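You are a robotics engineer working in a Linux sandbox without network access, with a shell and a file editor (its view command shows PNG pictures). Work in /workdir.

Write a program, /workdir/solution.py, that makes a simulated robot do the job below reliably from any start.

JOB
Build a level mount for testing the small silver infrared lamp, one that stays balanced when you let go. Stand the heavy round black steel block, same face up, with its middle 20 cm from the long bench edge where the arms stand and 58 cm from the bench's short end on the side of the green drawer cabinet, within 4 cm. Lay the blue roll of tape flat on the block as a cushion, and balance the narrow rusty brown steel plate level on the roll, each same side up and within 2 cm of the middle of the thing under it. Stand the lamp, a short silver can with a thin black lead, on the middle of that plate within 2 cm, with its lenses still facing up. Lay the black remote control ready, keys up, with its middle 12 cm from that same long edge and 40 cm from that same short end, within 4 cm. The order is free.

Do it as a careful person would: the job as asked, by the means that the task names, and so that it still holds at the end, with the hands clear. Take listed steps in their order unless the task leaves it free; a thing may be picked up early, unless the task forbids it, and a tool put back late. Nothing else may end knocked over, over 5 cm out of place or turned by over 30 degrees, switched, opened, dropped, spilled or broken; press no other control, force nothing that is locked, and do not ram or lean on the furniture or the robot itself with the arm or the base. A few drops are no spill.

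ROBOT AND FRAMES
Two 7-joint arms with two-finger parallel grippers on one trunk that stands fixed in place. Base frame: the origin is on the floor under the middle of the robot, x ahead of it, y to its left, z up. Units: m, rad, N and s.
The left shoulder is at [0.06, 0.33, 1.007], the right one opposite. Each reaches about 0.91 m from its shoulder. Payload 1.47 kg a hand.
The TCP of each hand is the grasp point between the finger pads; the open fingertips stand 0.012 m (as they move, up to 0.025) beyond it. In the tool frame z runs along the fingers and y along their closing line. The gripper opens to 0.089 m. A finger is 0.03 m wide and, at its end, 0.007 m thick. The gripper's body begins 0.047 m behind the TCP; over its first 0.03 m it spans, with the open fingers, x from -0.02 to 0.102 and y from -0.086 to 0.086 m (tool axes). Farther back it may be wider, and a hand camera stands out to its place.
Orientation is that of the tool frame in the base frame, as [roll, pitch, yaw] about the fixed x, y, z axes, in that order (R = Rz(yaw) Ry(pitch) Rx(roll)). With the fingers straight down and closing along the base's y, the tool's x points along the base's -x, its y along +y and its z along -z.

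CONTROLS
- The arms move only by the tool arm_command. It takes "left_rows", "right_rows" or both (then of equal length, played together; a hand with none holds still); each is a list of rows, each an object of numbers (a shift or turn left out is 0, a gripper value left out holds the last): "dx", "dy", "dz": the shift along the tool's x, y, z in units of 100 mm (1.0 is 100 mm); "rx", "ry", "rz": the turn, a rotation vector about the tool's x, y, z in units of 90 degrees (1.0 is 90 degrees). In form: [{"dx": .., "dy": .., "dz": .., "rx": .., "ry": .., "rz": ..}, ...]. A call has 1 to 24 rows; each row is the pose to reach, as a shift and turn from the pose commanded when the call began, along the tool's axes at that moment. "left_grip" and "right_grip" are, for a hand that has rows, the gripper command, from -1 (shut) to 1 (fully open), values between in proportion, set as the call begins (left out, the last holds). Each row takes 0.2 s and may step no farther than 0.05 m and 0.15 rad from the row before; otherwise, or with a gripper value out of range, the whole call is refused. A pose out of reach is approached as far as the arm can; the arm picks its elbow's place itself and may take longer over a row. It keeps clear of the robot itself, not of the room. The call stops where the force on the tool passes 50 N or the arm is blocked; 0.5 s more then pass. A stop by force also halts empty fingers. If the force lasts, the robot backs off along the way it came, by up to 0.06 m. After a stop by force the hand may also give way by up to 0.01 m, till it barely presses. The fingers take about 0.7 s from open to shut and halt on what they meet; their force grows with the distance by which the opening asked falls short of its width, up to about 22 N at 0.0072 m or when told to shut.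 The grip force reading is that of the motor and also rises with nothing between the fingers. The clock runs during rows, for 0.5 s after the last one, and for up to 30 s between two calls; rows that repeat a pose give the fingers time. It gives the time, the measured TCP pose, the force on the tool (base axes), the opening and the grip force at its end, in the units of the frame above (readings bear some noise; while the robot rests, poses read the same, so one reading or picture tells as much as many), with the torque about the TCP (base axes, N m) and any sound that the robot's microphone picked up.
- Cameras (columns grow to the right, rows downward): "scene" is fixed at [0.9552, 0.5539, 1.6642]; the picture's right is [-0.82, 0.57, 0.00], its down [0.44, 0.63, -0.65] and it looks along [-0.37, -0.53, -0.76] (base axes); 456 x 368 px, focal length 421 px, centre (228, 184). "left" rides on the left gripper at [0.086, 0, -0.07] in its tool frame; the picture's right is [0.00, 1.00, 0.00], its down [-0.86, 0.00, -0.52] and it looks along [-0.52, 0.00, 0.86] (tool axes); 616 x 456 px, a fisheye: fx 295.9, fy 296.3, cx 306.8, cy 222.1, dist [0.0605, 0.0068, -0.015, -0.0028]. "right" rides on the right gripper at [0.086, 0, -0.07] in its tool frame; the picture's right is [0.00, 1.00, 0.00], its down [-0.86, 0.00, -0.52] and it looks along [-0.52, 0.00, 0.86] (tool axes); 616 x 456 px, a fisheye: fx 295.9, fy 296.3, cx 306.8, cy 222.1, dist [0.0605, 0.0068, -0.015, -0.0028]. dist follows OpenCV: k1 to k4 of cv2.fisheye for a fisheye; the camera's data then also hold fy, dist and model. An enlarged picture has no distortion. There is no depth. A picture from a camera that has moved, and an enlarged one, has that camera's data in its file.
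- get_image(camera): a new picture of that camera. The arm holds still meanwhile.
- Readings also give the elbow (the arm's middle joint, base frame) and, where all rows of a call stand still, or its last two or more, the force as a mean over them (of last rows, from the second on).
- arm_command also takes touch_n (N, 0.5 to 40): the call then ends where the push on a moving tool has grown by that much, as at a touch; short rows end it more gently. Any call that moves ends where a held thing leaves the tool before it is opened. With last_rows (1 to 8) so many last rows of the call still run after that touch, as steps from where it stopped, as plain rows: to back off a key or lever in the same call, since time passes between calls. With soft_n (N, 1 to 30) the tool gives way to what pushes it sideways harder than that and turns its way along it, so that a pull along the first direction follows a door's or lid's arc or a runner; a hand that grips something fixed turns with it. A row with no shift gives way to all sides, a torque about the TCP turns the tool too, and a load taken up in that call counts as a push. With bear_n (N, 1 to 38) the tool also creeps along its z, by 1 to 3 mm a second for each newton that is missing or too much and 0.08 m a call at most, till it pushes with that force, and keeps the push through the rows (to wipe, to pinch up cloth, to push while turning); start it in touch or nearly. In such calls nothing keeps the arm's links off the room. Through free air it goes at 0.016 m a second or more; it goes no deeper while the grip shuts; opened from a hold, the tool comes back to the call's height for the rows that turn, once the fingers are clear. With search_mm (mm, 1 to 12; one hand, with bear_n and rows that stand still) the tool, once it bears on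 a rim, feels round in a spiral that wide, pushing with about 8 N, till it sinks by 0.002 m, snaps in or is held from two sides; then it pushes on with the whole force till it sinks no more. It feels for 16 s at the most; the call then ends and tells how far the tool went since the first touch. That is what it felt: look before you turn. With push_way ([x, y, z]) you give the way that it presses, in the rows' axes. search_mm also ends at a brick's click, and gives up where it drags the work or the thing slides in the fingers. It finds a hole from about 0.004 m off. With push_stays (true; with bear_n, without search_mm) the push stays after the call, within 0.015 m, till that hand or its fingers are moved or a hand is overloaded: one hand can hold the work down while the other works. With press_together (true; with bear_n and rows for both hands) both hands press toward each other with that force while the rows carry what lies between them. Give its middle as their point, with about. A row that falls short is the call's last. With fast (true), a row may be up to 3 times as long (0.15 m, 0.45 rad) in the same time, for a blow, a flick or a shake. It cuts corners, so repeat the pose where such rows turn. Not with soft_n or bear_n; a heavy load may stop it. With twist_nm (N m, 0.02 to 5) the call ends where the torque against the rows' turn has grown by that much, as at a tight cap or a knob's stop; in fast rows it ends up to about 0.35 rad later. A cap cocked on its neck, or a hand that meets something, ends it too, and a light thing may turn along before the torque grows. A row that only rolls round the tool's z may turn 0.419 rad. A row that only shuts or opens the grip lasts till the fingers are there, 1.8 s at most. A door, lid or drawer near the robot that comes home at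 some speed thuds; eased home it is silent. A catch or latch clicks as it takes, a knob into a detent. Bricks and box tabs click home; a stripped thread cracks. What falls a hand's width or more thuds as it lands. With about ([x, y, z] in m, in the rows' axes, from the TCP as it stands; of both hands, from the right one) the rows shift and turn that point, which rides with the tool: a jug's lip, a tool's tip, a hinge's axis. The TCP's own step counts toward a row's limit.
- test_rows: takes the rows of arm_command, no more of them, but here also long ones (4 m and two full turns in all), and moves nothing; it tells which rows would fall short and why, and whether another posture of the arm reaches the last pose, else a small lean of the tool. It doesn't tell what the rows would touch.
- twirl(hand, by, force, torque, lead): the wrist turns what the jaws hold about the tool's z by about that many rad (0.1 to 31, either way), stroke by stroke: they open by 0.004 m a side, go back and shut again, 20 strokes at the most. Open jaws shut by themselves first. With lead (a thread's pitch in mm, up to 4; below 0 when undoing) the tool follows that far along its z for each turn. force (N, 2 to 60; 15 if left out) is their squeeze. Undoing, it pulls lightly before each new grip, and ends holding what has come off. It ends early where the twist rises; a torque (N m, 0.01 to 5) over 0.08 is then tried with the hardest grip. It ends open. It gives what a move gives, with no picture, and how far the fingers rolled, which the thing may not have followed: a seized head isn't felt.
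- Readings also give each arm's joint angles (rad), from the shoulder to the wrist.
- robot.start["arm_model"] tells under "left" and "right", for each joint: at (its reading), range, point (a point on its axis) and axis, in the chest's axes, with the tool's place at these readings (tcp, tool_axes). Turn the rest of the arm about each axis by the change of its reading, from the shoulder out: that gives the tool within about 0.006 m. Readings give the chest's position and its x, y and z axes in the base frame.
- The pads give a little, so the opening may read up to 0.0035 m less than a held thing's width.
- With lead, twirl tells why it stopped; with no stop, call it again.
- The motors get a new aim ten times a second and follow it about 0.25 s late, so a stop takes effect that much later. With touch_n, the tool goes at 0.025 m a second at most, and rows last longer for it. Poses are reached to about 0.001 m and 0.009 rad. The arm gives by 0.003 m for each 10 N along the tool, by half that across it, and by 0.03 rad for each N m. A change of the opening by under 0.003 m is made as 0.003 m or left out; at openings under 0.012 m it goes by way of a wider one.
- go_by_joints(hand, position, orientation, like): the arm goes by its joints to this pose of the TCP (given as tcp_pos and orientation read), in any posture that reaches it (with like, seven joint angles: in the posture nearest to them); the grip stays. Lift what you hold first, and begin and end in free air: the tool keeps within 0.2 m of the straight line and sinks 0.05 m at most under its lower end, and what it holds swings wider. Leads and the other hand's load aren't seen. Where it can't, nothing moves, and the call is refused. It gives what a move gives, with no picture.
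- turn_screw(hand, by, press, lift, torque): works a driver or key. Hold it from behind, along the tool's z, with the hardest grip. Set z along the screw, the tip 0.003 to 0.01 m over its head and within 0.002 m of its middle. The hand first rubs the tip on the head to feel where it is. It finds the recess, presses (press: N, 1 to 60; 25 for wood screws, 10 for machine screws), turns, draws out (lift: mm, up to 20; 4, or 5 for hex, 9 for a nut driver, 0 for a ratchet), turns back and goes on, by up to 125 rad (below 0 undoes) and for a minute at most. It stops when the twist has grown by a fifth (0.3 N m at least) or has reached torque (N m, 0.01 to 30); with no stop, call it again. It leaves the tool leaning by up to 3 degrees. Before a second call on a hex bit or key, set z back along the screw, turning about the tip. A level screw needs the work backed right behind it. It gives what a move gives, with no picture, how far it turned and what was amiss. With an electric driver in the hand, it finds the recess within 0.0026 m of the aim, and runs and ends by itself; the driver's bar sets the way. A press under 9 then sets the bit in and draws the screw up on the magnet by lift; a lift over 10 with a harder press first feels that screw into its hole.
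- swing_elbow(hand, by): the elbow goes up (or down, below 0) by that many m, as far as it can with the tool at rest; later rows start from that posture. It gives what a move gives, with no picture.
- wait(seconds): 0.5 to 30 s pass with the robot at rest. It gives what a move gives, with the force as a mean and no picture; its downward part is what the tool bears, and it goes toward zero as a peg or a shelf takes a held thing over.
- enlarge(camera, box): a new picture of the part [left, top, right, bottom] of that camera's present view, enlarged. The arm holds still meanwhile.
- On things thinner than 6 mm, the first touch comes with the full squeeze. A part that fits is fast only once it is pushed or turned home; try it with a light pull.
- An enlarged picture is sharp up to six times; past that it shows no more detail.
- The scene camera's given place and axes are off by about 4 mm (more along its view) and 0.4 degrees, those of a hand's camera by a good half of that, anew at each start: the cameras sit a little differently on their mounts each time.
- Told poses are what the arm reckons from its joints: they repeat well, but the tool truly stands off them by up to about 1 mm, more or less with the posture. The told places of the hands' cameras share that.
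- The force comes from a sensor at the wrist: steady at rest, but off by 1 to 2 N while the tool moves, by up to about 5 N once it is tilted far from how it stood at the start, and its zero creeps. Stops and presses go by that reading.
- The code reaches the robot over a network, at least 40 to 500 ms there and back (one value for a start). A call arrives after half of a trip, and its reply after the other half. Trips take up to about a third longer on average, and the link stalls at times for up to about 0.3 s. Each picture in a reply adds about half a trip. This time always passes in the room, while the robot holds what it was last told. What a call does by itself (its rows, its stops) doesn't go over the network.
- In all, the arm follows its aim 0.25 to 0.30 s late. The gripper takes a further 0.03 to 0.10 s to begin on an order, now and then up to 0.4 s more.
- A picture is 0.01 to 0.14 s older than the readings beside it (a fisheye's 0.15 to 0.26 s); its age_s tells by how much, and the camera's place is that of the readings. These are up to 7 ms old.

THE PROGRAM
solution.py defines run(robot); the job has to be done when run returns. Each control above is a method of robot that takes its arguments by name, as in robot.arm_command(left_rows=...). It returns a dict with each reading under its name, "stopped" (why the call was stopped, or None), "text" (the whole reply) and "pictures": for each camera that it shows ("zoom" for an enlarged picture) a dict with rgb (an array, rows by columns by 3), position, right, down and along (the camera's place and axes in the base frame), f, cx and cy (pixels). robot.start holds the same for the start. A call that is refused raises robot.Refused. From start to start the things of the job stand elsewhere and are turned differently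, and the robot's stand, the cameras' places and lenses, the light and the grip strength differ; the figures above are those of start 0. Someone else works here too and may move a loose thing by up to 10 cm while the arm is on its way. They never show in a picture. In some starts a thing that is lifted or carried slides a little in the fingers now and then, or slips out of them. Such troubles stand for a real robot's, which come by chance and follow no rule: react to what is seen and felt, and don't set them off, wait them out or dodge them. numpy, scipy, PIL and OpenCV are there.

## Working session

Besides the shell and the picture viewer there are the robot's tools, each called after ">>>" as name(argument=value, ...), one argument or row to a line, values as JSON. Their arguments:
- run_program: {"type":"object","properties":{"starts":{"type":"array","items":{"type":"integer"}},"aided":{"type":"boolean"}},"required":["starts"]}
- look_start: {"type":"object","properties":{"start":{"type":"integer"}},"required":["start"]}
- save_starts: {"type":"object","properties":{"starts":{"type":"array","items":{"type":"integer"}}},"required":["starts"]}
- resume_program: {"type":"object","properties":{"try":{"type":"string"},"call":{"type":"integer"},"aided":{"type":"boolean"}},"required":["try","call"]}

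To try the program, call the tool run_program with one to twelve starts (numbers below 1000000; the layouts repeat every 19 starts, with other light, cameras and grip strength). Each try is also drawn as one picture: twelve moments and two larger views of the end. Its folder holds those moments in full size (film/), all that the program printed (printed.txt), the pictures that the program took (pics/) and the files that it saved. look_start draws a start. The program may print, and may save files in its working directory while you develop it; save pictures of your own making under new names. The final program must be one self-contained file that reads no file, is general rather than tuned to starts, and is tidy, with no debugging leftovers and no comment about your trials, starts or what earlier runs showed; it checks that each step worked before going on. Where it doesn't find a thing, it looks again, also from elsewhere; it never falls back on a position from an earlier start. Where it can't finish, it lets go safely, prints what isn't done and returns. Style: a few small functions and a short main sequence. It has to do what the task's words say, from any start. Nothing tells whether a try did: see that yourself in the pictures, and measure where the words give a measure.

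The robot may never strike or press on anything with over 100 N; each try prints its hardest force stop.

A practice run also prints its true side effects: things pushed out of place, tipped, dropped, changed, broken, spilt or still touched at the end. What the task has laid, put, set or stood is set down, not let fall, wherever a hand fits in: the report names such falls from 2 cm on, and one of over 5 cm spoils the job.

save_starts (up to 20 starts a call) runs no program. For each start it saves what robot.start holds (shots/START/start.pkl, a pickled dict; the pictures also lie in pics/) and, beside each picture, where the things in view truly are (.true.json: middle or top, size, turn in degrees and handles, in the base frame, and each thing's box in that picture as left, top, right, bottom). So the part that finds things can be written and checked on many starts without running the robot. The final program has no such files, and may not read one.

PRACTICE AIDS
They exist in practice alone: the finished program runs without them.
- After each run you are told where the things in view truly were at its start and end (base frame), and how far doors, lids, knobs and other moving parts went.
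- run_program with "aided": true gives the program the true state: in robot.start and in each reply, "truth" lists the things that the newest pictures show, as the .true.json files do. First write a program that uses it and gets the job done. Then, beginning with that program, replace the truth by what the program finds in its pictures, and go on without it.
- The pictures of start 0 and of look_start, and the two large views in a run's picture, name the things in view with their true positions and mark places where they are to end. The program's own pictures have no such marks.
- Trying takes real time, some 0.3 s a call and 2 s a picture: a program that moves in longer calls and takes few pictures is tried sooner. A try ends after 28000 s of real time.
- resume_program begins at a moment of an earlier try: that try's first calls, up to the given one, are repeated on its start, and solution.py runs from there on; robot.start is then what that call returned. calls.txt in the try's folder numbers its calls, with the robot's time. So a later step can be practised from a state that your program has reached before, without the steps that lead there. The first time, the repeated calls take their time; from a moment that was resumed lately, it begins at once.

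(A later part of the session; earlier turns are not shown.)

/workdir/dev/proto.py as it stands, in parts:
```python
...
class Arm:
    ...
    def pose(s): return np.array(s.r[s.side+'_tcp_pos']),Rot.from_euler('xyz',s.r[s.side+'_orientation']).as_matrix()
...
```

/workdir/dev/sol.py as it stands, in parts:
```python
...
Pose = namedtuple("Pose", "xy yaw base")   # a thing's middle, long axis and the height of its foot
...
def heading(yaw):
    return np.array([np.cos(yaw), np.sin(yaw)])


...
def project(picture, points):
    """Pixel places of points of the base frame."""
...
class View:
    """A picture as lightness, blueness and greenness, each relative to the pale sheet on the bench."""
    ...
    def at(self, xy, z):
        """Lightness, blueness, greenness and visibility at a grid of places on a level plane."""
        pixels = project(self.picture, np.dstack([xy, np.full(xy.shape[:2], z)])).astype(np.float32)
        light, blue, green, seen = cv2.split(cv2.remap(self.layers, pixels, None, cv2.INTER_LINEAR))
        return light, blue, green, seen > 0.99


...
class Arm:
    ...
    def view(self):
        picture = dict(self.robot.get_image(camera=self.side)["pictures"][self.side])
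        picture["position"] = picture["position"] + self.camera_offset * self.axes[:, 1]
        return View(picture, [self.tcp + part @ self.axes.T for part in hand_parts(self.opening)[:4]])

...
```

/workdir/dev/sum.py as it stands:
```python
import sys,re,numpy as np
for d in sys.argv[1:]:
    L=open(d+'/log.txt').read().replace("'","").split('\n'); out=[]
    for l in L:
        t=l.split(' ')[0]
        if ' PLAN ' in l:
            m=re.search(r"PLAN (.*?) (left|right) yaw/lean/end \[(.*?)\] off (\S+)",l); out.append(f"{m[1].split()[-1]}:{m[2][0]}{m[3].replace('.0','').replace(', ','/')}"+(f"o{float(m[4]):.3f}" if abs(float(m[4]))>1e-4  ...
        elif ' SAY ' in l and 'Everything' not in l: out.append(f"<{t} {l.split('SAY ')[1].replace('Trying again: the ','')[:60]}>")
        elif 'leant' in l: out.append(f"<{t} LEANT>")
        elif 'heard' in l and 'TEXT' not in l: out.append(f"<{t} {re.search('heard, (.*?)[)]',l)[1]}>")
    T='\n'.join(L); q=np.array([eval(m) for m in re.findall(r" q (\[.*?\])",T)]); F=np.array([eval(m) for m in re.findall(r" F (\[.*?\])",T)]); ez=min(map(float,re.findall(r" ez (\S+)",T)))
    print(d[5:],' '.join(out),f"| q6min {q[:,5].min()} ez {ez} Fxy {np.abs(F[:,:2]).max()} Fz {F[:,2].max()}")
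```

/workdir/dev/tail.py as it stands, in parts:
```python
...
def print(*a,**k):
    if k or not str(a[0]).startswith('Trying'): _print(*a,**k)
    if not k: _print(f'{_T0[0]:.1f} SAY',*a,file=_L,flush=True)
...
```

```bash
cd /workdir && python3 dev/sum.py runs/041*; grep -n "PLAN\|SAY\|heard" runs/041_start198/log.txt | cut -c1-200
```

```text
041_start1 tape:r-40/0/-40 block:r-20/0/-20 tape:r-20/0/-20 plate:r36/0/0 <129.9 steel plate is no longer where it was> plate:r31/0/0 control:r-45/0/-40o-0.024 lamp:r15/0/14 <237.7 fingers didnt close on the sides of the infrared lamp> lamp:r-75/0/-76 | q6min 0.5 ez 1.14 Fxy 2.4 Fz 2.0
041_start198 tape:r50/40/30 block:l-30/10/-30 tape:r30/0/30 plate:l-99/0/-40 <174.2 steel plate slipped out of the fingers> plate:l-100/0/-40 <223.7 steel plate slipped out of the fingers> plate:l-52/0/-52o0.036 plate:l-52/0/-52o0.036 plate:l-51/0/-40 control:l1/5/-40o-0.024 lamp:l-28/0/-28 | q6min 0.0 ez 1.19 Fxy 2.5 Fz 1.9
041_start9 tape:r60/0/30 block:r20/35/20 tape:r30/0/30 plate:r80/0/50 control:l-0/5/-40o-0.024 lamp:l-31/0/-32 | q6min 0.2 ez 1.16 Fxy 1.9 Fz 2.6
19:29.7 PLAN roll of tape right yaw/lean/end [50.0, 40.0, 30.0] off 0.0 lift 0.905 end [0.587, -0.155] cpu 0.3
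49:71.2 PLAN steel block left yaw/lean/end [-30.0, 10.0, -30.0] off 0.0 lift 0.905 end [0.578, 0.033] cpu 0.5
76:118.0 PLAN roll of tape right yaw/lean/end [30.0, 0.0, 30.0] off 0.0 lift 0.909 end [0.58, 0.033] cpu 0.4
103:150.6 PLAN steel plate left yaw/lean/end [-99.0, 0.0, -40.0] off 0.0 lift 0.928 end [0.583, 0.031] cpu 1.5
117:174.2 SAY Trying again: the steel plate slipped out of the fingers
131:193.6 PLAN steel plate left yaw/lean/end [-100.0, 0.0, -40.0] off 0.0 lift 0.928 end [0.583, 0.031] cpu 1.4
147:223.7 SAY Trying again: the steel plate slipped out of the fingers
160:233.3 PLAN steel plate left yaw/lean/end [-52.0, 0.0, -52.0] off 0.036000000000000004 lift 0.928 end [0.582, 0.032] cpu 1.4
162:236.3 PLAN steel plate left yaw/lean/end [-52.0, 0.0, -52.0] off 0.036000000000000004 lift 0.928 end [0.493, -0.051] cpu 1.4
193:273.3 PLAN steel plate left yaw/lean/end [-51.0, 0.0, -40.0] off 0.0 lift 0.928 end [0.582, 0.032] cpu 1.3
226:316.4 PLAN remote control left yaw/lean/end [1.0, 5.0, -40.0] off -0.024 lift 0.934 end [0.499, -0.147] cpu 0.8
261:377.7 PLAN infrared lamp left yaw/lean/end [-28.0, 0.0, -28.0] off 0.0 lift 0.934 end [0.583, 0.033] cpu 0.1
287:421.6 SAY Everything is in place.
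```

View /workdir/runs/041_start198/film.png

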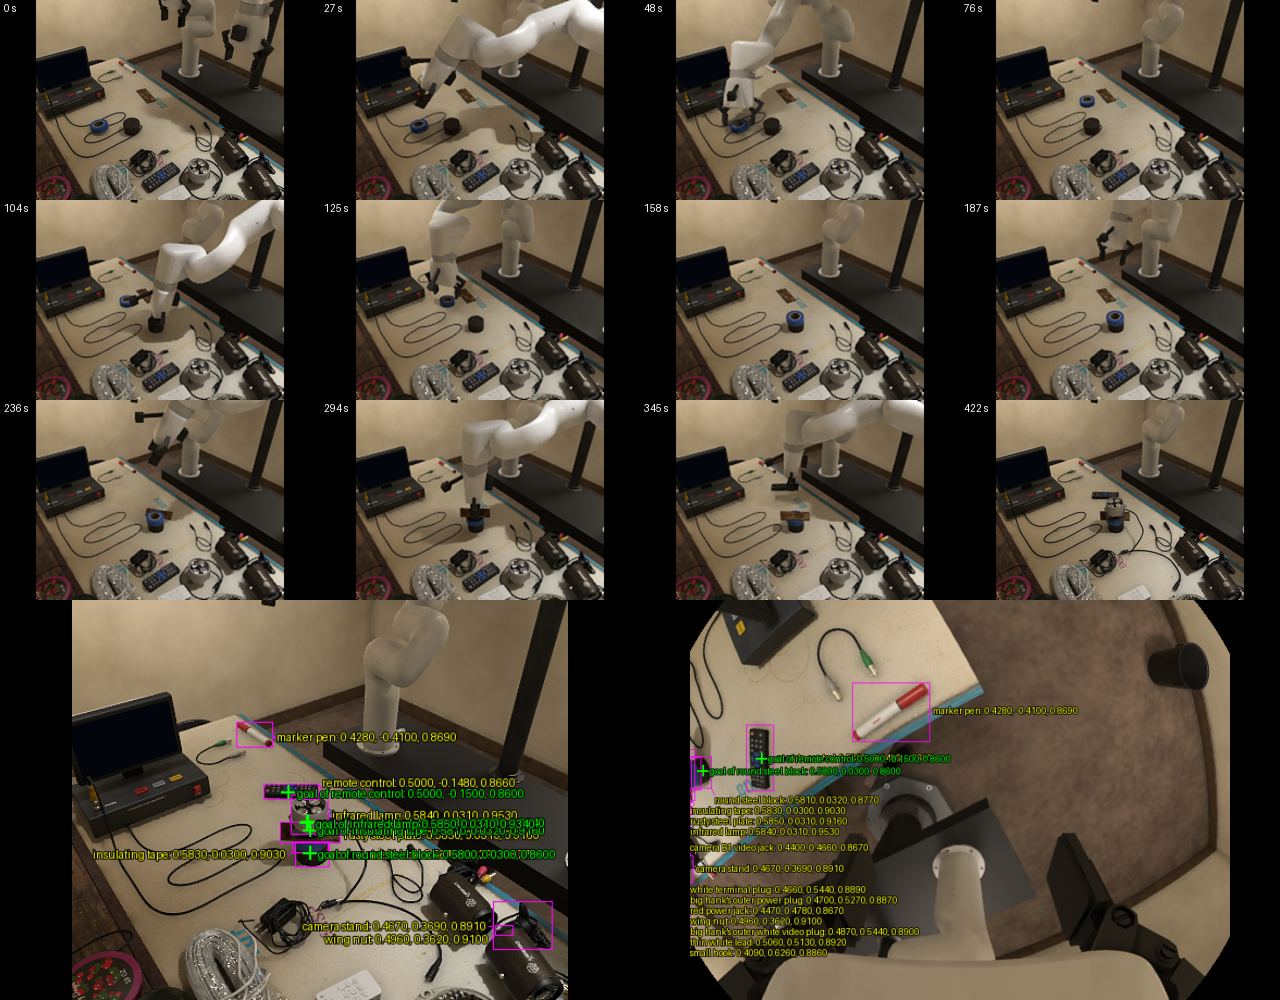

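```bash
cd /workdir && sed -n 100,165p runs/041_start198/log.txt | sed 's/ q \[.*\] ez [0-9.]*//' | cut -c1-220
```

```text
150.6    r 1  [0.4487, -0.167, 1.0032] F [0.8, -0.2, -0.1] w 0.0861  
150.6 match 23 steel plate r 0.16 base 0.86 score 0.81 ([0.495, -0.149], 81) ('err', [1.0, 3.0], 'z', 0.86, 'tilt', 0)
150.6 match 23 steel plate r 0.16 base 0.913 score 0.37 ([0.492, -0.135], 82) ('err', [-2.0, 17.0], 'z', 0.86, 'tilt', 0)
150.6 PLAN steel plate left yaw/lean/end [-99.0, 0.0, -40.0] off 0.0 lift 0.928 end [0.583, 0.031] cpu 1.5
153.5    r 1  [0.4486, -0.167, 1.01] F [0.5, -0.5, 0.0] w 0.0861  
156.2    r 10  [0.3244, -0.4748, 1.1766] F [0.4, 0.0, -0.4] w 0.0861  
157.7    l 3 {'left_grip': 0.4943820224719102} [0.3214, 0.4728, 1.1769] F [0.2, -0.5, -0.9] w 0.066  
163.0    l 19  [0.4954, -0.1485, 1.0112] F [0.2, -0.3, -0.6] w 0.066  
164.9    l 2  [0.4942, -0.1495, 0.9377] F [0.2, -0.6, -0.5] w 0.066  
164.9 match 24 steel plate r 0.04 base 0.86 score 0.83 ([0.494, -0.151], 81) ('err', [-0.0, 1.0], 'z', 0.86, 'tilt', 0)
167.4    l 7 {'touch_n': 6} [0.495, -0.1505, 0.9043] F [-0.1, -0.3, -0.3] w 0.066  
169.3    l 6 {'touch_n': 6} [0.4939, -0.15, 0.8841] F [-0.2, -0.5, -0.3] w 0.066  
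169.3 match 25 steel plate r 0.04 base 0.86 score 0.81 ([0.494, -0.15], 80) ('err', [-0.0, 2.0], 'z', 0.86, 'tilt', 0)
171.3    l 3 {'left_grip': -0.20224719101123578} [0.4938, -0.1499, 0.8843] F [-0.3, -0.1, -0.1] w 0.0429  
172.6    l 3 {'left_grip': -1.0} [0.4938, -0.15, 0.8843] F [0.2, -0.4, -0.3] w 0.0429  
174.2    l 6  [0.4944, -0.1496, 0.9372] F [0.3, 0.0, -0.7] w 0.0 stopped in row 5 (left hand): the held thing left the tool; the commanded pose is now the measured one 
174.2 TEXT ["left joints allow a turn about the tool's z of: [2.443, -4.014]", 'stopped in row 5 (left hand): the held thing left the tool; the commanded pose is now the measured one']
174.2 SAY Trying again: the steel plate slipped out of the fingers
175.5    l 3 {'left_grip': -1.0} [0.494, -0.1494, 0.9375] F [0.2, -0.1, -0.6] w 0.0  
176.8    l 3 {'left_grip': -1.0} [0.494, -0.1494, 0.9376] F [0.1, -0.2, -0.6] w 0.0  
178.3    l 4  [0.4944, -0.1497, 1.0087] F [0.1, -0.4, -0.1] w 0.0  
182.8    l 19  [0.3233, 0.4746, 1.1781] F [0.0, -0.5, -0.4] w 0.0  
186.5    r 10  [0.4455, -0.1706, 1.0085] F [0.5, -0.2, -0.4] w 0.0861  
187.4    r 1  [0.4465, -0.1694, 1.0032] F [1.2, -0.7, 0.1] w 0.0861  
187.4 match 26 steel plate r 0.16 base 0.86 score 0.82 ([0.495, -0.151], 80) ('err', [1.0, 2.0], 'z', 0.86, 'tilt', 0)
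187.4 match 26 steel plate r 0.16 base 0.913 score 0.36 ([0.492, -0.137], 80) ('err', [-2.0, 16.0], 'z', 0.86, 'tilt', 0)
189.2    l 3 {'left_grip': -1.0} [0.3234, 0.4737, 1.1775] F [-0.4, -0.4, -0.9] w 0.0  
190.9    r 1  [0.4466, -0.1692, 1.0092] F [0.6, 0.0, -0.1] w 0.0861  
193.6    r 6  [0.5499, 0.0077, 1.046] F [0.8, 0.0, -0.4] w 0.0861  
193.6 match 27 roll of tape r 0.16 base 0.86 score 0.48 ([0.583, 0.031], 0) ('err', [-0.0, 1.0], 'z', 0.894, 'tilt', 0)
193.6 match 27 roll of tape r 0.16 base 0.894 score 0.83 ([0.583, 0.031], 0) ('err', [0.0, 1.0], 'z', 0.894, 'tilt', 0)
193.6 PLAN steel plate left yaw/lean/end [-100.0, 0.0, -40.0] off 0.0 lift 0.928 end [0.583, 0.031] cpu 1.4
199.7    r 14  [0.3253, -0.4727, 1.1771] F [0.6, -0.1, -0.2] w 0.0861  
201.6    l 3 {'left_grip': 0.4943820224719102} [0.3234, 0.4737, 1.1775] F [-0.2, -0.6, -1.0] w 0.0663  
206.9    l 19  [0.4944, -0.1497, 1.011] F [-0.4, 0.1, -0.3] w 0.0663  
208.8    l 2  [0.4944, -0.1519, 0.9379] F [-0.1, -0.3, -0.6] w 0.0663  
208.8 match 28 steel plate r 0.04 base 0.86 score 0.82 ([0.494, -0.152], 80) ('err', [-0.0, 1.0], 'z', 0.86, 'tilt', 0)
211.3    l 7 {'touch_n': 6} [0.4951, -0.1515, 0.9036] F [0.4, 0.3, -0.4] w 0.0663  
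213.0    l 5 {'touch_n': 6} [0.4946, -0.1512, 0.8837] F [0.0, 0.1, -0.2] w 0.0663  
213.0 match 29 steel plate r 0.04 base 0.86 score 0.81 ([0.494, -0.152], 79) ('err', [-0.0, 1.0], 'z', 0.86, 'tilt', 0)
215.2    l 3 {'left_grip': -0.20224719101123578} [0.4944, -0.1515, 0.884] F [-0.1, 0.0, -0.3] w 0.0429  
216.5    l 3 {'left_grip': -1.0} [0.4943, -0.1515, 0.884] F [-0.2, 0.5, -0.2] w 0.0429  
218.6    l 6  [0.494, -0.1516, 0.952] F [-0.1, -0.1, -1.8] w 0.0429  
221.5    l 11  [0.496, -0.0156, 0.9513] F [0.2, -0.3, -2.1] w 0.0429  
221.5 match 30 roll of tape r 0.03 base 0.894 score 0.84 ([0.583, 0.031], 0) ('err', [0.0, 1.0], 'z', 0.894, 'tilt', 0)
223.7    l 7  [0.5704, 0.0234, 0.9503] F [-0.1, -0.1, -0.2] w 0.0 stopped in row 7 (left hand): the held thing left the tool; the commanded pose is now the measured one 
223.7 TEXT ["left joints allow a turn about the tool's z of: [3.142, -3.316]", 'stopped in row 7 (left hand): the held thing left the tool; the commanded pose is now the measured one']
223.7 SAY Trying again: the steel plate slipped out of the fingers
225.0    l 3 {'left_grip': -1.0} [0.57, 0.0237, 0.9504] F [-0.1, 0.2, -0.3] w 0.0  
226.3    l 3  [0.57, 0.0232, 1.0102] F [0.3, -0.1, -0.6] w 0.0  
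228.4    l 3 {'left_grip': 1.0} [0.5705, 0.0233, 1.0101] F [0.3, 0.2, -0.2] w 0.0889  
230.1    l 5  [0.5348, 0.045, 1.0507] F [-0.1, -0.9, -1.2] w 0.0889  
230.1 match 31 steel plate r 0.16 base 0.86 score 0.83 ([0.526, -0.02], 128) ('err', [-2.0, 2.0], 'z', 0.86, 'tilt', 180)
230.1 match 31 steel plate r 0.16 base 0.913 score 0.43 ([0.542, -0.017], 128) ('err', [14.0, 5.0], 'z', 0.86, 'tilt', 180)
231.6    l 2  [0.4936, 0.0051, 1.0513] F [0.7, -0.9, -1.1] w 0.0889  
231.6 match 32 steel plate r 0.16 base 0.86 score 0.83 ([0.525, -0.02], 128) ('err', [-3.0, 2.0], 'z', 0.86, 'tilt', 180)
231.6 match 32 steel plate r 0.16 base 0.913 score 0.44 ([0.517, -0.015], 128) ('err', [-11.0, 7.0], 'z', 0.86, 'tilt', 180)
233.3    l 2  [0.549, 0.051, 1.045] F [0.2, -0.9, -1.0] w 0.0889  
233.3 match 33 roll of tape r 0.16 base 0.86 score 0.34 ([0.585, 0.031], 0) ('err', [2.0, 1.0], 'z', 0.894, 'tilt', 0)
233.3 match 33 roll of tape r 0.16 base 0.894 score 0.83 ([0.582, 0.032], 0) ('err', [-1.0, 2.0], 'z', 0.894, 'tilt', 0)
233.3 PLAN steel plate left yaw/lean/end [-52.0, 0.0, -52.0] off 0.036000000000000004 lift 0.928 end [0.582, 0.032] cpu 1.4
236.3    l 3  [0.5463, -0.023, 1.1161] F [0.6, -1.4, -1.3] w 0.0889  
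236.3 PLAN steel plate left yaw/lean/end [-52.0, 0.0, -52.0] off 0.036000000000000004 lift 0.928 end [0.493, -0.051] cpu 1.4
239.5    l 3 {'left_grip': 0.4943820224719102} [0.5455, -0.0233, 1.1161] F [0.2, -0.8, -1.3] w 0.066  
241.4    l 5  [0.5474, -0.048, 1.0099] F [0.3, -0.2, -0.7] w 0.066  
242.5    l 2  [0.5477, -0.0478, 0.9392] F [-0.4, 0.3, -0.9] w 0.066  
```

```bash
cd /workdir && cat dev/vw.py; ls dev; cat dev/chaos.py; grep -l "slipped" runs/*/log.txt | while read f; do echo "$f: $(grep 'SAY.*slipped' $f | sed 's/SAY Trying again: the //; s/ slipped out of the fingers//' | tr '\n' ';')"; done
```

```text
import sys,pickle,numpy as np,cv2
d=sys.argv[1]; V=pickle.load(open(d+'/views.pkl','rb')); ims=[]
for n in map(int,sys.argv[2:]):
    im=np.ascontiguousarray(V[n][0]['rgb'][...,::-1]); im=cv2.resize(im,(493,365)); cv2.putText(im,str(n),(5,25),0,.8,(0,255,255),2); ims.append(im)
while len(ims)%3: ims.append(ims[0]*0)
cv2.imwrite('dev/h.png',np.vstack([np.hstack(ims[i:i+3]) for i in range(0,len(ims),3)]))
after.py
chaos.py
collect.py
drag.py
h.png
h1.png
h2.png
lg.sh
lst.py
mk_brush.sh
mk_drag.sh
mont.py
moves.py
proto.py
rel.py
sc0.png
sc1.png
slips.py
sol.py
src_v1
src_v2
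sum.py
t1.py
t10.py
t11.py
t12.py
t13.py
t14.py
t2.py
t3.py
t4.py
t5.py
t6.py
t7.py
t9.py
tail.py
util.py
vw.py

# ---- practice only: staged drops beside the stack, to exercise the recovery
_todo={n:1 for n in CHAOS}; _W=[]
_wi=Workplace.__init__
def _winit(s,r): _wi(s,r); _W.append(s)
Workplace.__init__=_winit
_carry=carry
def carry(thing,arm,goal,speed=0.1):
    if _todo.get(thing.name) and speed==0.08 and distance(goal.tcp,arm.tcp)>0.07 and distance(goal.tcp,_W[0].bench.spot(*BLOCK_SPOT))<0.04:
        _rng=np.random.default_rng(int(abs(arm.tcp[0]*1e6)))
        _todo[thing.name]-=1
        d=_rng.uniform(*CHAOS[thing.name]); t=arm.tool; sh=1-d/distance(goal.tcp,arm.tcp)
        mid=Tool(*(a+sh*(b-a) for a,b in zip(t,goal)))
        arm.move(mid,speed); arm.set_opening(thing.width+0.006); arm.set_opening(0)
        _log('CHAOS',thing.name,round(d,3),'dir-yaw',round(np.degrees(wrap(np.arctan2(*(goal.tcp-t.tcp)[1::-1])-goal.yaw))))
        goal=arm.tool
    return _carry(thing,arm,goal,speed)
runs/008_start10/log.txt: 162.9 SAY Trying again: carrying the steel plate failed (it slipped out);
runs/008_start12/log.txt: 143.0 SAY Trying again: carrying the steel plate failed (it slipped out);
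runs/008_start13/log.txt: 176.1 SAY Trying again: carrying the steel plate failed (it slipped out);
runs/008_start14/log.txt: 135.6 SAY Trying again: carrying the steel plate failed (it slipped out);
runs/008_start16/log.txt: 131.2 SAY Trying again: carrying the steel plate failed (it slipped out);270.4 SAY Trying again: carrying the steel plate failed (it slipped out);
runs/008_start8/log.txt: 135.3 SAY Trying again: carrying the steel plate failed (it slipped out);
runs/016_start21/log.txt: 76.5 steel block;
runs/016_start31/log.txt: 1079.2 steel plate;
runs/018_start21/log.txt: 144.3 steel plate;
runs/018_start29/log.txt: 143.4 roll of tape;
runs/018_start31/log.txt: 167.2 steel plate;
runs/019_start19/log.txt: 87.5 steel block;112.2 steel block;247.7 steel plate;
runs/019_start26/log.txt: 122.5 roll of tape;152.0 roll of tape;176.7 roll of tape;311.5 remote control;
runs/019_start31/log.txt: 118.2 roll of tape;
runs/021_start32/log.txt: 206.7 steel plate;
runs/021_start42/log.txt: 148.5 steel plate;170.4 steel plate;301.9 remote control;
runs/023_start32/log.txt: 87.4 steel block;
runs/023_start42/log.txt: 53.3 roll of tape;
runs/033_start80/log.txt: 199.8 steel plate;
runs/034_start1/log.txt: 139.8 steel plate;
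runs/034_start13/log.txt: 191.5 steel plate;
runs/034_start7/log.txt: 166.7 steel plate;
runs/040_start9/log.txt: 89.4 steel block;258.5 remote control;
runs/041_start198/log.txt: 174.2 steel plate;223.7 steel plate;
```

```bash
cd /workdir && cat > dev/faces.py <<'E'
import sys,pickle,numpy as np,cv2
sys.path.insert(0,'dev'); import sol as S
def face(p,xy,yaw,z,L=0.06,W=0.028,step=0.00025):
    a,b=np.meshgrid(np.arange(-L,L,step),np.arange(-W,W,step))
    P=xy+a[...,None]*S.heading(yaw)-b[...,None]*S.heading(yaw+np.pi/2)
    px=S.project(p,np.dstack([P,np.full(a.shape,z)])).astype(np.float32)
    return cv2.remap(p['rgb'],px,None,cv2.INTER_CUBIC)
if __name__=='__main__':
    V=pickle.load(open('runs/041_start198/views.pkl','rb')); out=[]
    for n,xy,yaw in [(23,(0.495,-0.149),81),(26,(0.495,-0.151),80),(24,(0.494,-0.151),81),(31,(0.526,-0.02),128),(32,(0.525,-0.02),128),(32,(0.525,-0.02),308)]:
        im=face(V[n][0],np.array(xy),np.radians(yaw),0.866); out.append(np.clip(im*2.0,0,255).astype(np.uint8))
    im=np.vstack([np.hstack(out[i:i+2]) for i in (0,2,4)])
    cv2.imwrite('dev/h.png',im[...,::-1])
E
python3 dev/faces.py
```

```text
(no output)
```

View /workdir/dev/h.png

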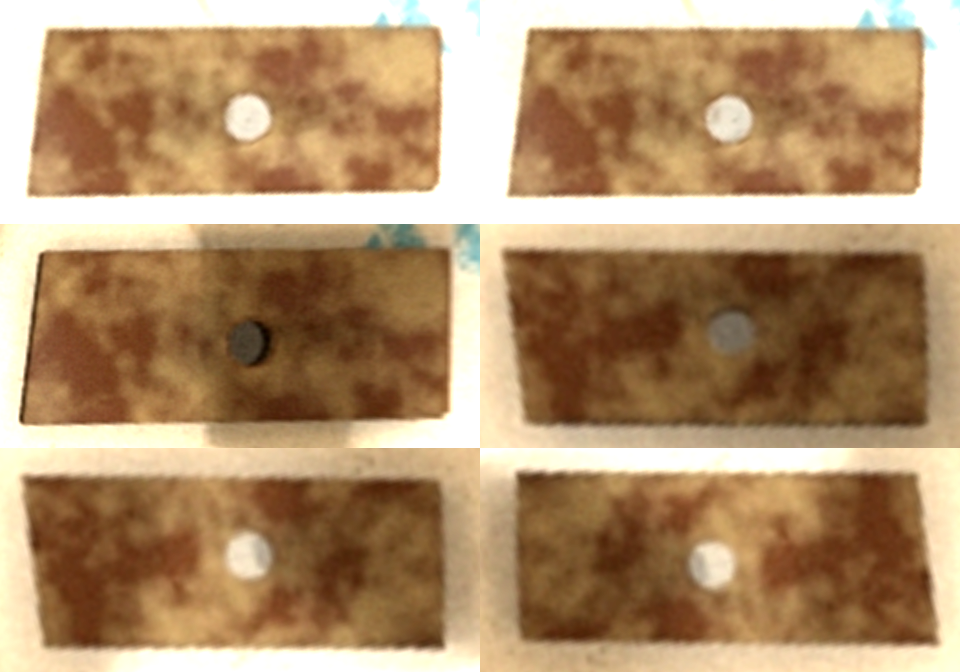

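```bash
cd /workdir && grep -H "tilt', 1[0-9][0-9])" runs/*/log.txt | awk '{print $1,$3,$4,$5,$6}' | sed 's/log.txt:[0-9.]*//' | awk '{k=$1" "$3" "$4; if(!(k in s)){s[k]=1; print}}'; grep -H CHAOS runs/*/log.txt; grep -h "^tilts" runs/03[4-9]*/printed.txt | sort | uniq -c; ls runs/038_start198 runs/039_start198
```

```text
runs/008_start12/ 13 roll of tape
runs/008_start14/ 24 roll of tape
runs/018_start31/ 10 roll of tape
runs/034_start13/ 32 steel plate r
runs/034_start7/ 28 roll of tape
runs/041_start198/ 31 steel plate r
runs/008_start10/log.txt:161.7 CHAOS steel plate 0.036 dir-yaw 53
runs/008_start12/log.txt:142.3 CHAOS steel plate 0.057 dir-yaw 53
runs/008_start13/log.txt:175.2 CHAOS steel plate 0.065 dir-yaw 54
runs/008_start14/log.txt:134.7 CHAOS steel plate 0.037 dir-yaw 55
runs/008_start16/log.txt:130.2 CHAOS steel plate 0.054 dir-yaw -55
runs/008_start8/log.txt:134.3 CHAOS steel plate 0.052 dir-yaw 55
runs/034_start1/log.txt:139.0 CHAOS steel plate 0.034 dir-yaw 68
runs/034_start13/log.txt:190.6 CHAOS steel plate 0.034 dir-yaw 68
runs/034_start7/log.txt:165.8 CHAOS steel plate 0.035 dir-yaw 69
runs/040_start9/log.txt:87.3 CHAOS steel block
runs/040_start9/log.txt:253.2 CHAOS remote control
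      3 tilts [0, 0, 0, 0, 0]
      1 tilts [0, 0, 0, 1, 0]
      1 tilts [0, 0, 180, 1, 0]
      1 tilts [0, 180, 0, 1, 0]
runs/038_start198:
calls.txt
film
film.png
pics
printed.txt
solution.py

runs/039_start198:
calls.txt
film
film.png
printed.txt
solution.py
```

```bash
cd /workdir && grep -h "match.*roll of tape\|CHAOS" runs/034_start7/log.txt | cut -c1-150; echo; grep -h "match.*roll of tape\|SAY" runs/018_start31/log.txt | cut -c1-150 | head -30; sed -n '/CHAOS steel/,+22p' runs/034_start7/log.txt | sed 's/ q \[.*\] ez [0-9.]*//' | cut -c1-160
```

```text
21.0 match 6 roll of tape r 0.36 base 0.86 score 0.77 ([0.867, -0.084], 0) ('err', [4.0, 4.0], 'z', 0.859, 'tilt', 5)
21.0 match 7 roll of tape r 0.36 base 0.86 score 0.75 ([0.866, -0.089], 0) ('err', [3.0, -1.0], 'z', 0.859, 'tilt', 5)
31.1 match 8 roll of tape r 0.16 base 0.86 score 0.82 ([0.86, -0.084], 0) ('err', [-3.0, 4.0], 'z', 0.859, 'tilt', 5)
31.1 match 8 roll of tape r 0.16 base 0.894 score 0.0 None None
47.7 match 10 roll of tape r 0.04 base 0.86 score 0.82 ([0.862, -0.088], 0) ('err', [-1.0, 0.0], 'z', 0.859, 'tilt', 5)
51.8 match 11 roll of tape r 0.04 base 0.86 score 0.82 ([0.861, -0.089], 0) ('err', [-2.0, -1.0], 'z', 0.859, 'tilt', 5)
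71.2 match 12 roll of tape r 0.16 base 0.86 score 0.81 ([0.625, -0.198], 0) ('err', [-0.0, 1.0], 'z', 0.86, 'tilt', 0)
71.2 match 12 roll of tape r 0.16 base 0.894 score 0.0 None None
75.7 match 14 roll of tape r 0.12 base 0.86 score 0.0 None None
111.1 match 18 roll of tape r 0.16 base 0.86 score 0.81 ([0.625, -0.198], 0) ('err', [0.0, 1.0], 'z', 0.86, 'tilt', 0)
111.1 match 18 roll of tape r 0.16 base 0.894 score 0.0 None None
115.1 match 19 roll of tape r 0.04 base 0.86 score 0.84 ([0.623, -0.198], 0) ('err', [-2.0, 1.0], 'z', 0.86, 'tilt', 0)
119.2 match 20 roll of tape r 0.04 base 0.86 score 0.85 ([0.623, -0.2], 0) ('err', [-2.0, -1.0], 'z', 0.86, 'tilt', 0)
139.7 match 22 roll of tape r 0.16 base 0.86 score 0.33 ([0.678, 0.088], 0) ('err', [3.0, 4.0], 'z', 0.894, 'tilt', 0)
139.7 match 22 roll of tape r 0.16 base 0.894 score 0.84 ([0.676, 0.086], 0) ('err', [1.0, 2.0], 'z', 0.894, 'tilt', 0)
160.8 match 26 roll of tape r 0.03 base 0.894 score 0.78 ([0.675, 0.085], 0) ('err', [-0.0, 1.0], 'z', 0.894, 'tilt', 0)
165.8 CHAOS steel plate 0.035 dir-yaw 69
174.4 match 28 roll of tape r 0.16 base 0.86 score 0.72 ([0.607, 0.138], 0) ('err', [-1.0, 3.0], 'z', 0.86, 'tilt', 180)
174.4 match 28 roll of tape r 0.16 base 0.894 score 0.39 ([0.61, 0.134], 0) ('err', [2.0, -1.0], 'z', 0.86, 'tilt', 180)
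182.2 match 29 roll of tape r 0.16 base 0.86 score 0.84 ([0.607, 0.137], 0) ('err', [-1.0, 2.0], 'z', 0.86, 'tilt', 180)
182.2 match 29 roll of tape r 0.16 base 0.894 score 0.45 ([0.605, 0.14], 0) ('err', [-3.0, 5.0], 'z', 0.86, 'tilt', 180)
189.6 match 31 roll of tape r 0.04 base 0.86 score 0.8 ([0.605, 0.138], 0) ('err', [-3.0, 3.0], 'z', 0.86, 'tilt', 180)
193.7 match 32 roll of tape r 0.04 base 0.86 score 0.8 ([0.605, 0.139], 0) ('err', [-3.0, 4.0], 'z', 0.86, 'tilt', 180)
211.9 match 34 roll of tape r 0.16 base 0.86 score 0.3 ([0.676, 0.089], 0) ('err', [-2.0, 7.0], 'z', 0.894, 'tilt', 180)
211.9 match 34 roll of tape r 0.16 base 0.894 score 0.85 ([0.677, 0.086], 0) ('err', [-1.0, 4.0], 'z', 0.894, 'tilt', 180)
261.3 match 40 roll of tape r 0.16 base 0.86 score 0.37 ([0.675, 0.09], 0) ('err', [0.0, 6.0], 'z', 0.894, 'tilt', 180)
261.3 match 40 roll of tape r 0.16 base 0.894 score 0.85 ([0.674, 0.088], 0) ('err', [-1.0, 4.0], 'z', 0.894, 'tilt', 180)
282.7 match 43 roll of tape r 0.03 base 0.894 score 0.79 ([0.674, 0.086], 0) ('err', [-1.0, 2.0], 'z', 0.894, 'tilt', 180)
313.9 match 46 roll of tape r 0.12 base 0.86 score 0.0 None None

18.2 match 6 roll of tape r 0.36 base 0.86 score 0.76 ([0.801, -0.16], 0) ('err', [3.0, 5.0], 'z', 0.859, 'tilt', 5)
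18.2 match 7 roll of tape r 0.36 base 0.86 score 0.59 ([0.799, -0.165], 0) ('err', [1.0, -0.0], 'z', 0.859, 'tilt', 5)
32.3 match 8 roll of tape r 0.16 base 0.86 score 0.84 ([0.799, -0.163], 0) ('err', [1.0, 2.0], 'z', 0.859, 'tilt', 5)
32.3 match 8 roll of tape r 0.16 base 0.894 score 0.0 None None
41.6 SAY Trying again: the right arm didn't arrive (stopped in row 2 (right hand): the arm was blocked; the commanded pose is now the measured one)
44.9 match 10 roll of tape r 0.16 base 0.86 score 0.82 ([0.843, -0.056], 0) ('err', [1.0, 3.0], 'z', 0.864, 'tilt', 180)
44.9 match 10 roll of tape r 0.16 base 0.894 score 0.39 ([0.836, -0.076], 0) ('err', [-6.0, -17.0], 'z', 0.864, 'tilt', 180)
47.4 match 11 roll of tape r 0.16 base 0.86 score 0.86 ([0.843, -0.057], 0) ('err', [1.0, 2.0], 'z', 0.864, 'tilt', 180)
47.4 match 11 roll of tape r 0.16 base 0.894 score 0.4 ([0.848, -0.056], 0) ('err', [6.0, 3.0], 'z', 0.864, 'tilt', 180)
56.7 match 13 roll of tape r 0.04 base 0.86 score 0.86 ([0.843, -0.059], 0) ('err', [1.0, -0.0], 'z', 0.864, 'tilt', 180)
60.9 match 14 roll of tape r 0.04 base 0.86 score 0.86 ([0.843, -0.059], 0) ('err', [1.0, -0.0], 'z', 0.864, 'tilt', 180)
84.9 match 16 roll of tape r 0.12 base 0.86 score 0.76 ([0.476, -0.028], 0) ('err', [2.0, 3.0], 'z', 0.86, 'tilt', 180)
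118.1 match 20 roll of tape r 0.16 base 0.86 score 0.81 ([0.474, -0.029], 0) ('err', [0.0, 2.0], 'z', 0.86, 'tilt', 180)
118.1 match 20 roll of tape r 0.16 base 0.894 score 0.38 ([0.471, -0.033], 0) ('err', [-3.0, -2.0], 'z', 0.86, 'tilt', 180)
122.6 match 21 roll of tape r 0.04 base 0.86 score 0.77 ([0.475, -0.03], 0) ('err', [1.0, 1.0], 'z', 0.86, 'tilt', 180)
126.6 match 22 roll of tape r 0.04 base 0.86 score 0.74 ([0.476, -0.029], 0) ('err', [2.0, 2.0], 'z', 0.86, 'tilt', 180)
145.3 match 24 roll of tape r 0.16 base 0.86 score 0.46 ([0.575, 0.039], 0) ('err', [0.0, 2.0], 'z', 0.894, 'tilt', 180)
145.3 match 24 roll of tape r 0.16 base 0.894 score 0.84 ([0.575, 0.039], 0) ('err', [-0.0, 2.0], 'z', 0.894, 'tilt', 180)
167.2 SAY Trying again: the steel plate slipped out of the fingers
174.7 match 29 roll of tape r 0.16 base 0.86 score 0.44 ([0.577, 0.037], 0) ('err', [2.0, -0.0], 'z', 0.894, 'tilt', 180)
174.7 match 29 roll of tape r 0.16 base 0.894 score 0.84 ([0.575, 0.038], 0) ('err', [0.0, 1.0], 'z', 0.894, 'tilt', 180)
191.2 match 32 roll of tape r 0.03 base 0.894 score 0.79 ([0.576, 0.037], 0) ('err', [1.0, -0.0], 'z', 0.894, 'tilt', 180)
217.9 match 35 roll of tape r 0.12 base 0.86 score 0.0 None None
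313.4 SAY Everything is in place.
165.8 CHAOS steel plate 0.035 dir-yaw 69
166.7    r 1  [0.6819, 0.0496, 0.9553] F [0.2, -0.5, 0.3] w 0.0  
166.7 SAY Trying again: the steel plate slipped out of the fingers
167.9    r 3 {'right_grip': -1.0} [0.6819, 0.0496, 0.9553] F [0.2, -0.4, 0.3] w 0.0  
169.1    r 3  [0.6819, 0.0493, 1.0102] F [0.5, -0.4, 0.0] w 0.0  
171.2    r 3 {'right_grip': 1.0} [0.6819, 0.0495, 1.0105] F [0.3, -0.4, 0.1] w 0.0888  
172.3    r 2  [0.65, 0.0287, 1.0493] F [-0.1, -0.5, 0.0] w 0.0888  
172.3 match 27 steel plate r 0.16 base 0.86 score 0.7 ([0.719, 0.053], 65) ('err', [1.0, 4.0], 'z', 0.858, 'tilt', 8)
172.3 match 27 steel plate r 0.16 base 0.913 score 0.45 ([0.711, 0.043], 65) ('err', [-7.0, -6.0], 'z', 0.858, 'tilt', 8)
174.4    r 1  [0.6432, 0.0637, 1.0437] F [0.2, -0.7, 0.2] w 0.0888  
174.4 match 28 roll of tape r 0.16 base 0.86 score 0.72 ([0.607, 0.138], 0) ('err', [-1.0, 3.0], 'z', 0.86, 'tilt', 180)
174.4 match 28 roll of tape r 0.16 base 0.894 score 0.39 ([0.61, 0.134], 0) ('err', [2.0, -1.0], 'z', 0.86, 'tilt', 180)
179.3    r 16  [0.3253, -0.4752, 1.1775] F [0.1, -0.6, 0.0] w 0.0888  
182.2    l 11  [0.5677, 0.1503, 1.0445] F [-0.1, 0.6, -0.4] w 0.0888  
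182.2 match 29 roll of tape r 0.16 base 0.86 score 0.84 ([0.607, 0.137], 0) ('err', [-1.0, 2.0], 'z', 0.86, 'tilt', 180)
182.2 match 29 roll of tape r 0.16 base 0.894 score 0.45 ([0.605, 0.14], 0) ('err', [-3.0, 5.0], 'z', 0.86, 'tilt', 180)
184.5    l 3  [0.6386, 0.0994, 1.0263] F [-0.2, 0.5, -0.1] w 0.0888  
184.5 match 30 steel block r 0.008 base 0.86 score 0.69 ([0.675, 0.083], 0) ('err', [-1.0, 3.0], 'z', 0.86, 'tilt', 0)
184.5 PLAN roll of tape left yaw/lean/end [-20.0, 5.0, -20.0] off 0.0 lift 0.909 end [0.675, 0.083] cpu 0.3
187.1    l 3 {'left_grip': 0.9325842696629212} [0.6386, 0.0994, 1.0263] F [-0.1, 0.7, -0.2] w 0.0861  
188.6    l 4  [0.6068, 0.1379, 1.0104] F [0.1, 0.4, -0.3] w 0.0861  
189.6    l 2  [0.6063, 0.1375, 0.943] F [0.3, 0.4, 0.2] w 0.0861  
189.6 match 31 roll of tape r 0.04 base 0.86 score 0.8 ([0.605, 0.138], 0) ('err', [-3.0, 3.0], 'z', 0.86, 'tilt', 180)
```

```bash
cd /workdir && cat > dev/faces2.py <<'E'
import sys,pickle,numpy as np,cv2
sys.path.insert(0,'dev'); from faces import face
out=[]
for run,items in [('034_start7',[(18,(0.625,-0.198),.879),(19,(0.623,-0.198),.879),(22,(0.676,0.086),.913),(29,(0.607,0.137),.879),(31,(0.605,0.138),.879),(34,(0.677,0.086),.913)]),
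  ('018_start31',[(8,(0.799,-0.163),.88),(8,(0.799,-0.163),.88),(8,(0.799,-0.163),.88),(11,(0.843,-0.057),.883),(21,(0.475,-0.03),.879),(24,(0.575,0.039),.913)])]:
    V=pickle.load(open(f'runs/{run}/views.pkl','rb')); row=[]
    for n,xy,z in items:
        im=face(V[n][0],np.array(xy),0,z,0.038,0.038,0.0003); row.append(np.clip(im*1.7,0,255).astype(np.uint8))
    out.append(np.hstack(row))
cv2.imwrite('dev/h.png',np.vstack(out)[...,::-1])
E
python3 dev/faces2.py
```

```text
(no output)
```

View /workdir/dev/h.png

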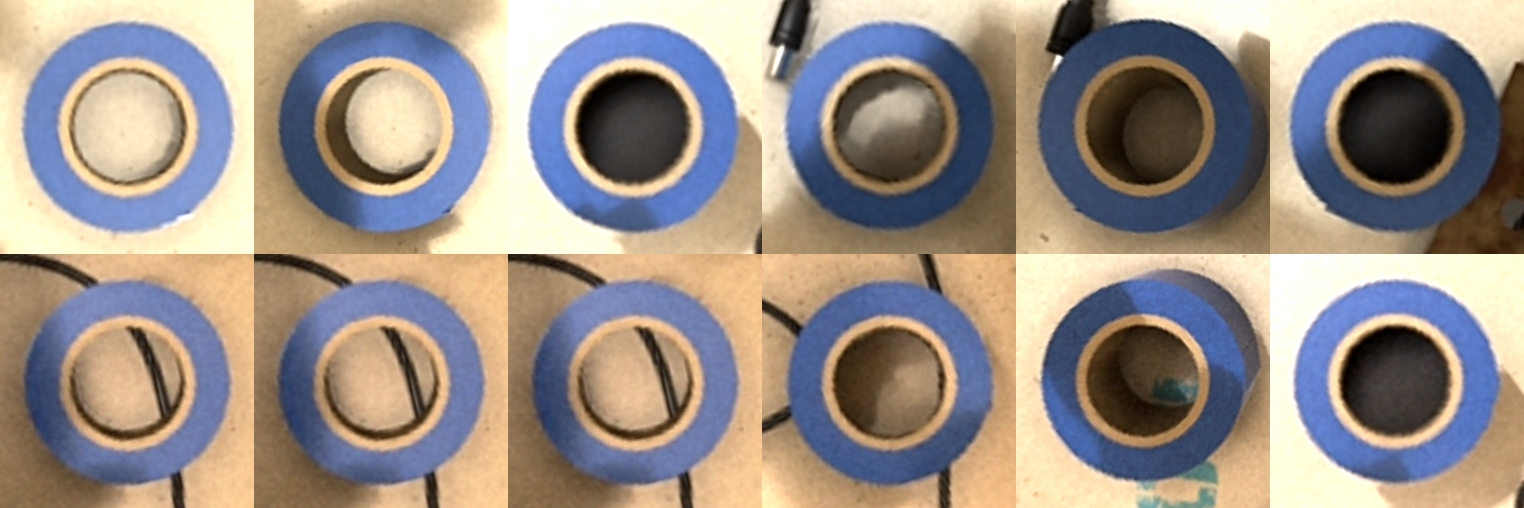

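```bash
cd /workdir && cat > dev/t15.py <<'E'
import sys,pickle,re,glob,os,numpy as np,cv2
sys.path.insert(0,'dev'); import sol as S
from sol import heading
def face(thing,view,pose,ch):
    a,b=np.meshgrid(np.linspace(-0.42,0.42,44)*thing.length,np.linspace(-0.36,0.36,16)*thing.width)
    xy=pose.xy+a[...,None]*heading(pose.yaw)+b[...,None]*heading(pose.yaw+np.pi/2)
    L=view.at(xy,pose.base+thing.height)
    p=cv2.GaussianBlur(L[ch],(0,0),1.0)[np.hypot(a,b)>0.011]; p=p-p.mean(); return p/np.linalg.norm(p)
res={}
for d in sorted(glob.glob('runs/*/views.pkl')):
    d=os.path.dirname(d)
    if int(d[5:8])<16: continue
    log=open(d+'/log.txt').read(); V=None
    for th in (S.PLATE,S.REMOTE):
        ms={}
        for m in re.finditer(r"match (\d+) "+th.name+r" r 0.16 base (\S+) score (\S+) \(\[(.*?)\], (-?\d+)\)(.*)",log):
            n=int(m[1]); t=re.search(r"'tilt', (\d+)",m[6])
            if float(m[3])>0.55 and (n not in ms or float(m[3])>ms[n][0]): ms[n]=(float(m[3]),float(m[2]),np.array(eval(m[4])),np.radians(int(m[5])),int(t[1]) if t else -1)
        if len(ms)<2: continue
        V=V or pickle.load(open(d+'/views.pkl','rb')); ref=None
        for n,(sc,base,xy,yaw,tilt) in ms.items():
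            v=S.View(V[n][0],V[n][1]); f=[face(th,v,S.Pose(xy,yaw,base),ch) for ch in (0,1,2)]
            if ref is None: ref=f; continue
            res.setdefault((th.name,tilt>90),[]).append([max(a@b,a@b[::-1]) for a,b in zip(f,ref)]+[int(d[5:8]),int(d.split('start')[1]),n,tilt])
np.set_printoptions(suppress=True,precision=2,linewidth=150)
for k,r in res.items():
    r=np.array(r); print(k,len(r),'pct',np.percentile(r[:,:3],[0,2,10,50,100],axis=0).T.round(2).tolist()); print(r[np.argsort(r[:,2])][:8])
E
python3 dev/t15.py; ls runs/038_start198/pics | wc -l; ls runs/038_start198/pics | sed -n '50,80p' | tr '\n' ' '; python3 - <<'E'
import pickle
s=pickle.load(open('/workdir/shots/0/start.pkl','rb')); print([j['range'] for j in s['arm_model']['left']['joints']] if 'joints' in s['arm_model']['left'] else s['arm_model']['left'])
E
```

```text
('steel plate', False) 119 pct [[0.52, 0.61, 0.69, 0.9, 0.99], [0.67, 0.69, 0.78, 0.93, 1.0], [0.87, 0.88, 0.9, 0.97, 1.0]]
[[ 0.7   0.73  0.87 23.   42.   37.    0.  ]
 [ 0.68  0.8   0.88 21.   33.   33.    0.  ]
 [ 0.68  0.8   0.88 21.   33.   26.    0.  ]
 [ 0.52  0.7   0.89 34.    1.   27.    4.  ]
 [ 0.68  0.76  0.89 23.   32.   38.    0.  ]
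 [ 0.71  0.75  0.89 18.   31.   40.    0.  ]
 [ 0.71  0.8   0.89 21.   27.   26.    0.  ]
 [ 0.65  0.68  0.89 34.    7.   44.    0.  ]]
('remote control', False) 111 pct [[0.05, 0.36, 0.54, 0.66, 0.99], [0.64, 0.65, 0.71, 0.8, 1.0], [0.57, 0.68, 0.77, 0.87, 0.99]]
[[ 0.76  0.75  0.57 21.   22.   36.    0.  ]
 [ 0.79  0.75  0.6  21.   22.   43.    0.  ]
 [ 0.67  0.74  0.68 18.   37.   31.    0.  ]
 [ 0.67  0.72  0.68 18.   37.   38.    0.  ]
 [ 0.73  0.75  0.7  23.   38.   38.    0.  ]
 [ 0.64  0.66  0.72 34.    7.   56.    0.  ]
 [ 0.66  0.65  0.74 34.    7.   49.    0.  ]
 [ 0.69  0.77  0.74 23.   38.   31.    0.  ]]
('steel plate', True) 9 pct [[0.29, 0.31, 0.38, 0.47, 0.57], [0.33, 0.35, 0.45, 0.54, 0.58], [0.47, 0.47, 0.49, 0.54, 0.56]]
[[  0.29   0.33   0.47  41.   198.    31.   180.  ]
 [  0.44   0.56   0.49  41.   198.    49.   180.  ]
 [  0.49   0.54   0.5   41.   198.    37.   180.  ]
 [  0.47   0.58   0.51  41.   198.    42.   180.  ]
 [  0.5    0.53   0.54  34.    13.    33.   180.  ]
 [  0.57   0.53   0.54  34.    13.    45.   180.  ]
 [  0.51   0.54   0.55  34.    13.    38.   180.  ]
 [  0.46   0.54   0.55  34.    13.    32.   180.  ]]
448
121_left.png 131_left.json 131_left.png 134_left.json 134_left.png 139_right.json 139_right.png 145_left.json 145_left.png 148_left.json 148_left.png 158_left.json 158_left.png 162_left.json 162_left.png 164_left.json 164_left.png 166_left.json 166_left.png 168_left.json 168_left.png 171_left.json 171_left.png 174_left.json 174_left.png 178_right.json 178_right.png 181_right.json 181_right.png 184_left.json 184_left.png {'at': [1.26501, -0.58015, -0.51138, 1.97083, -0.27437, 1.68669, -2.34799], 'range': [[-3.05433, 3.05433], [-2.02458, 2.05949], [-3.05433, 3.05433], [-0.05236, 3.15905], [-3.05433, 3.05433], [-1.65806, 3.10669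], [-3.05433, 3.05433]], 'point': [[0.06, 0.33, 0.0], [0.06, 0.33, 0.0], [0.0116, 0.4832, 0.2451], [0.0477, 0.4544, 0.2702], [0.2951, 0.2325, 0.3835], [0.2951, 0.2325, 0.3835], [0.3484, 0.1785, 0.2864]], 'axis': [[0.0, 0.0, -1.0], [0.9536, 0.3011, 0.0], [0.1651, -0.5227, -0.8364], [0.7084, 0.6529, -0.2683], [-0.6964, 0.7085, -0.1146], [0.7131, 0.7011, 0.001], [0.0001, -0.0015, 1.0]], 'slides': [False, False, False, False, False, False, False], 'tcp': [0.3484, 0.1787, 0.1366], 'tool_axes': [[-1.0, 0.0002, 0.0001], [0.0002, 1.0, 0.0015], [-0.0001, 0.0015, -1.0]]}
```

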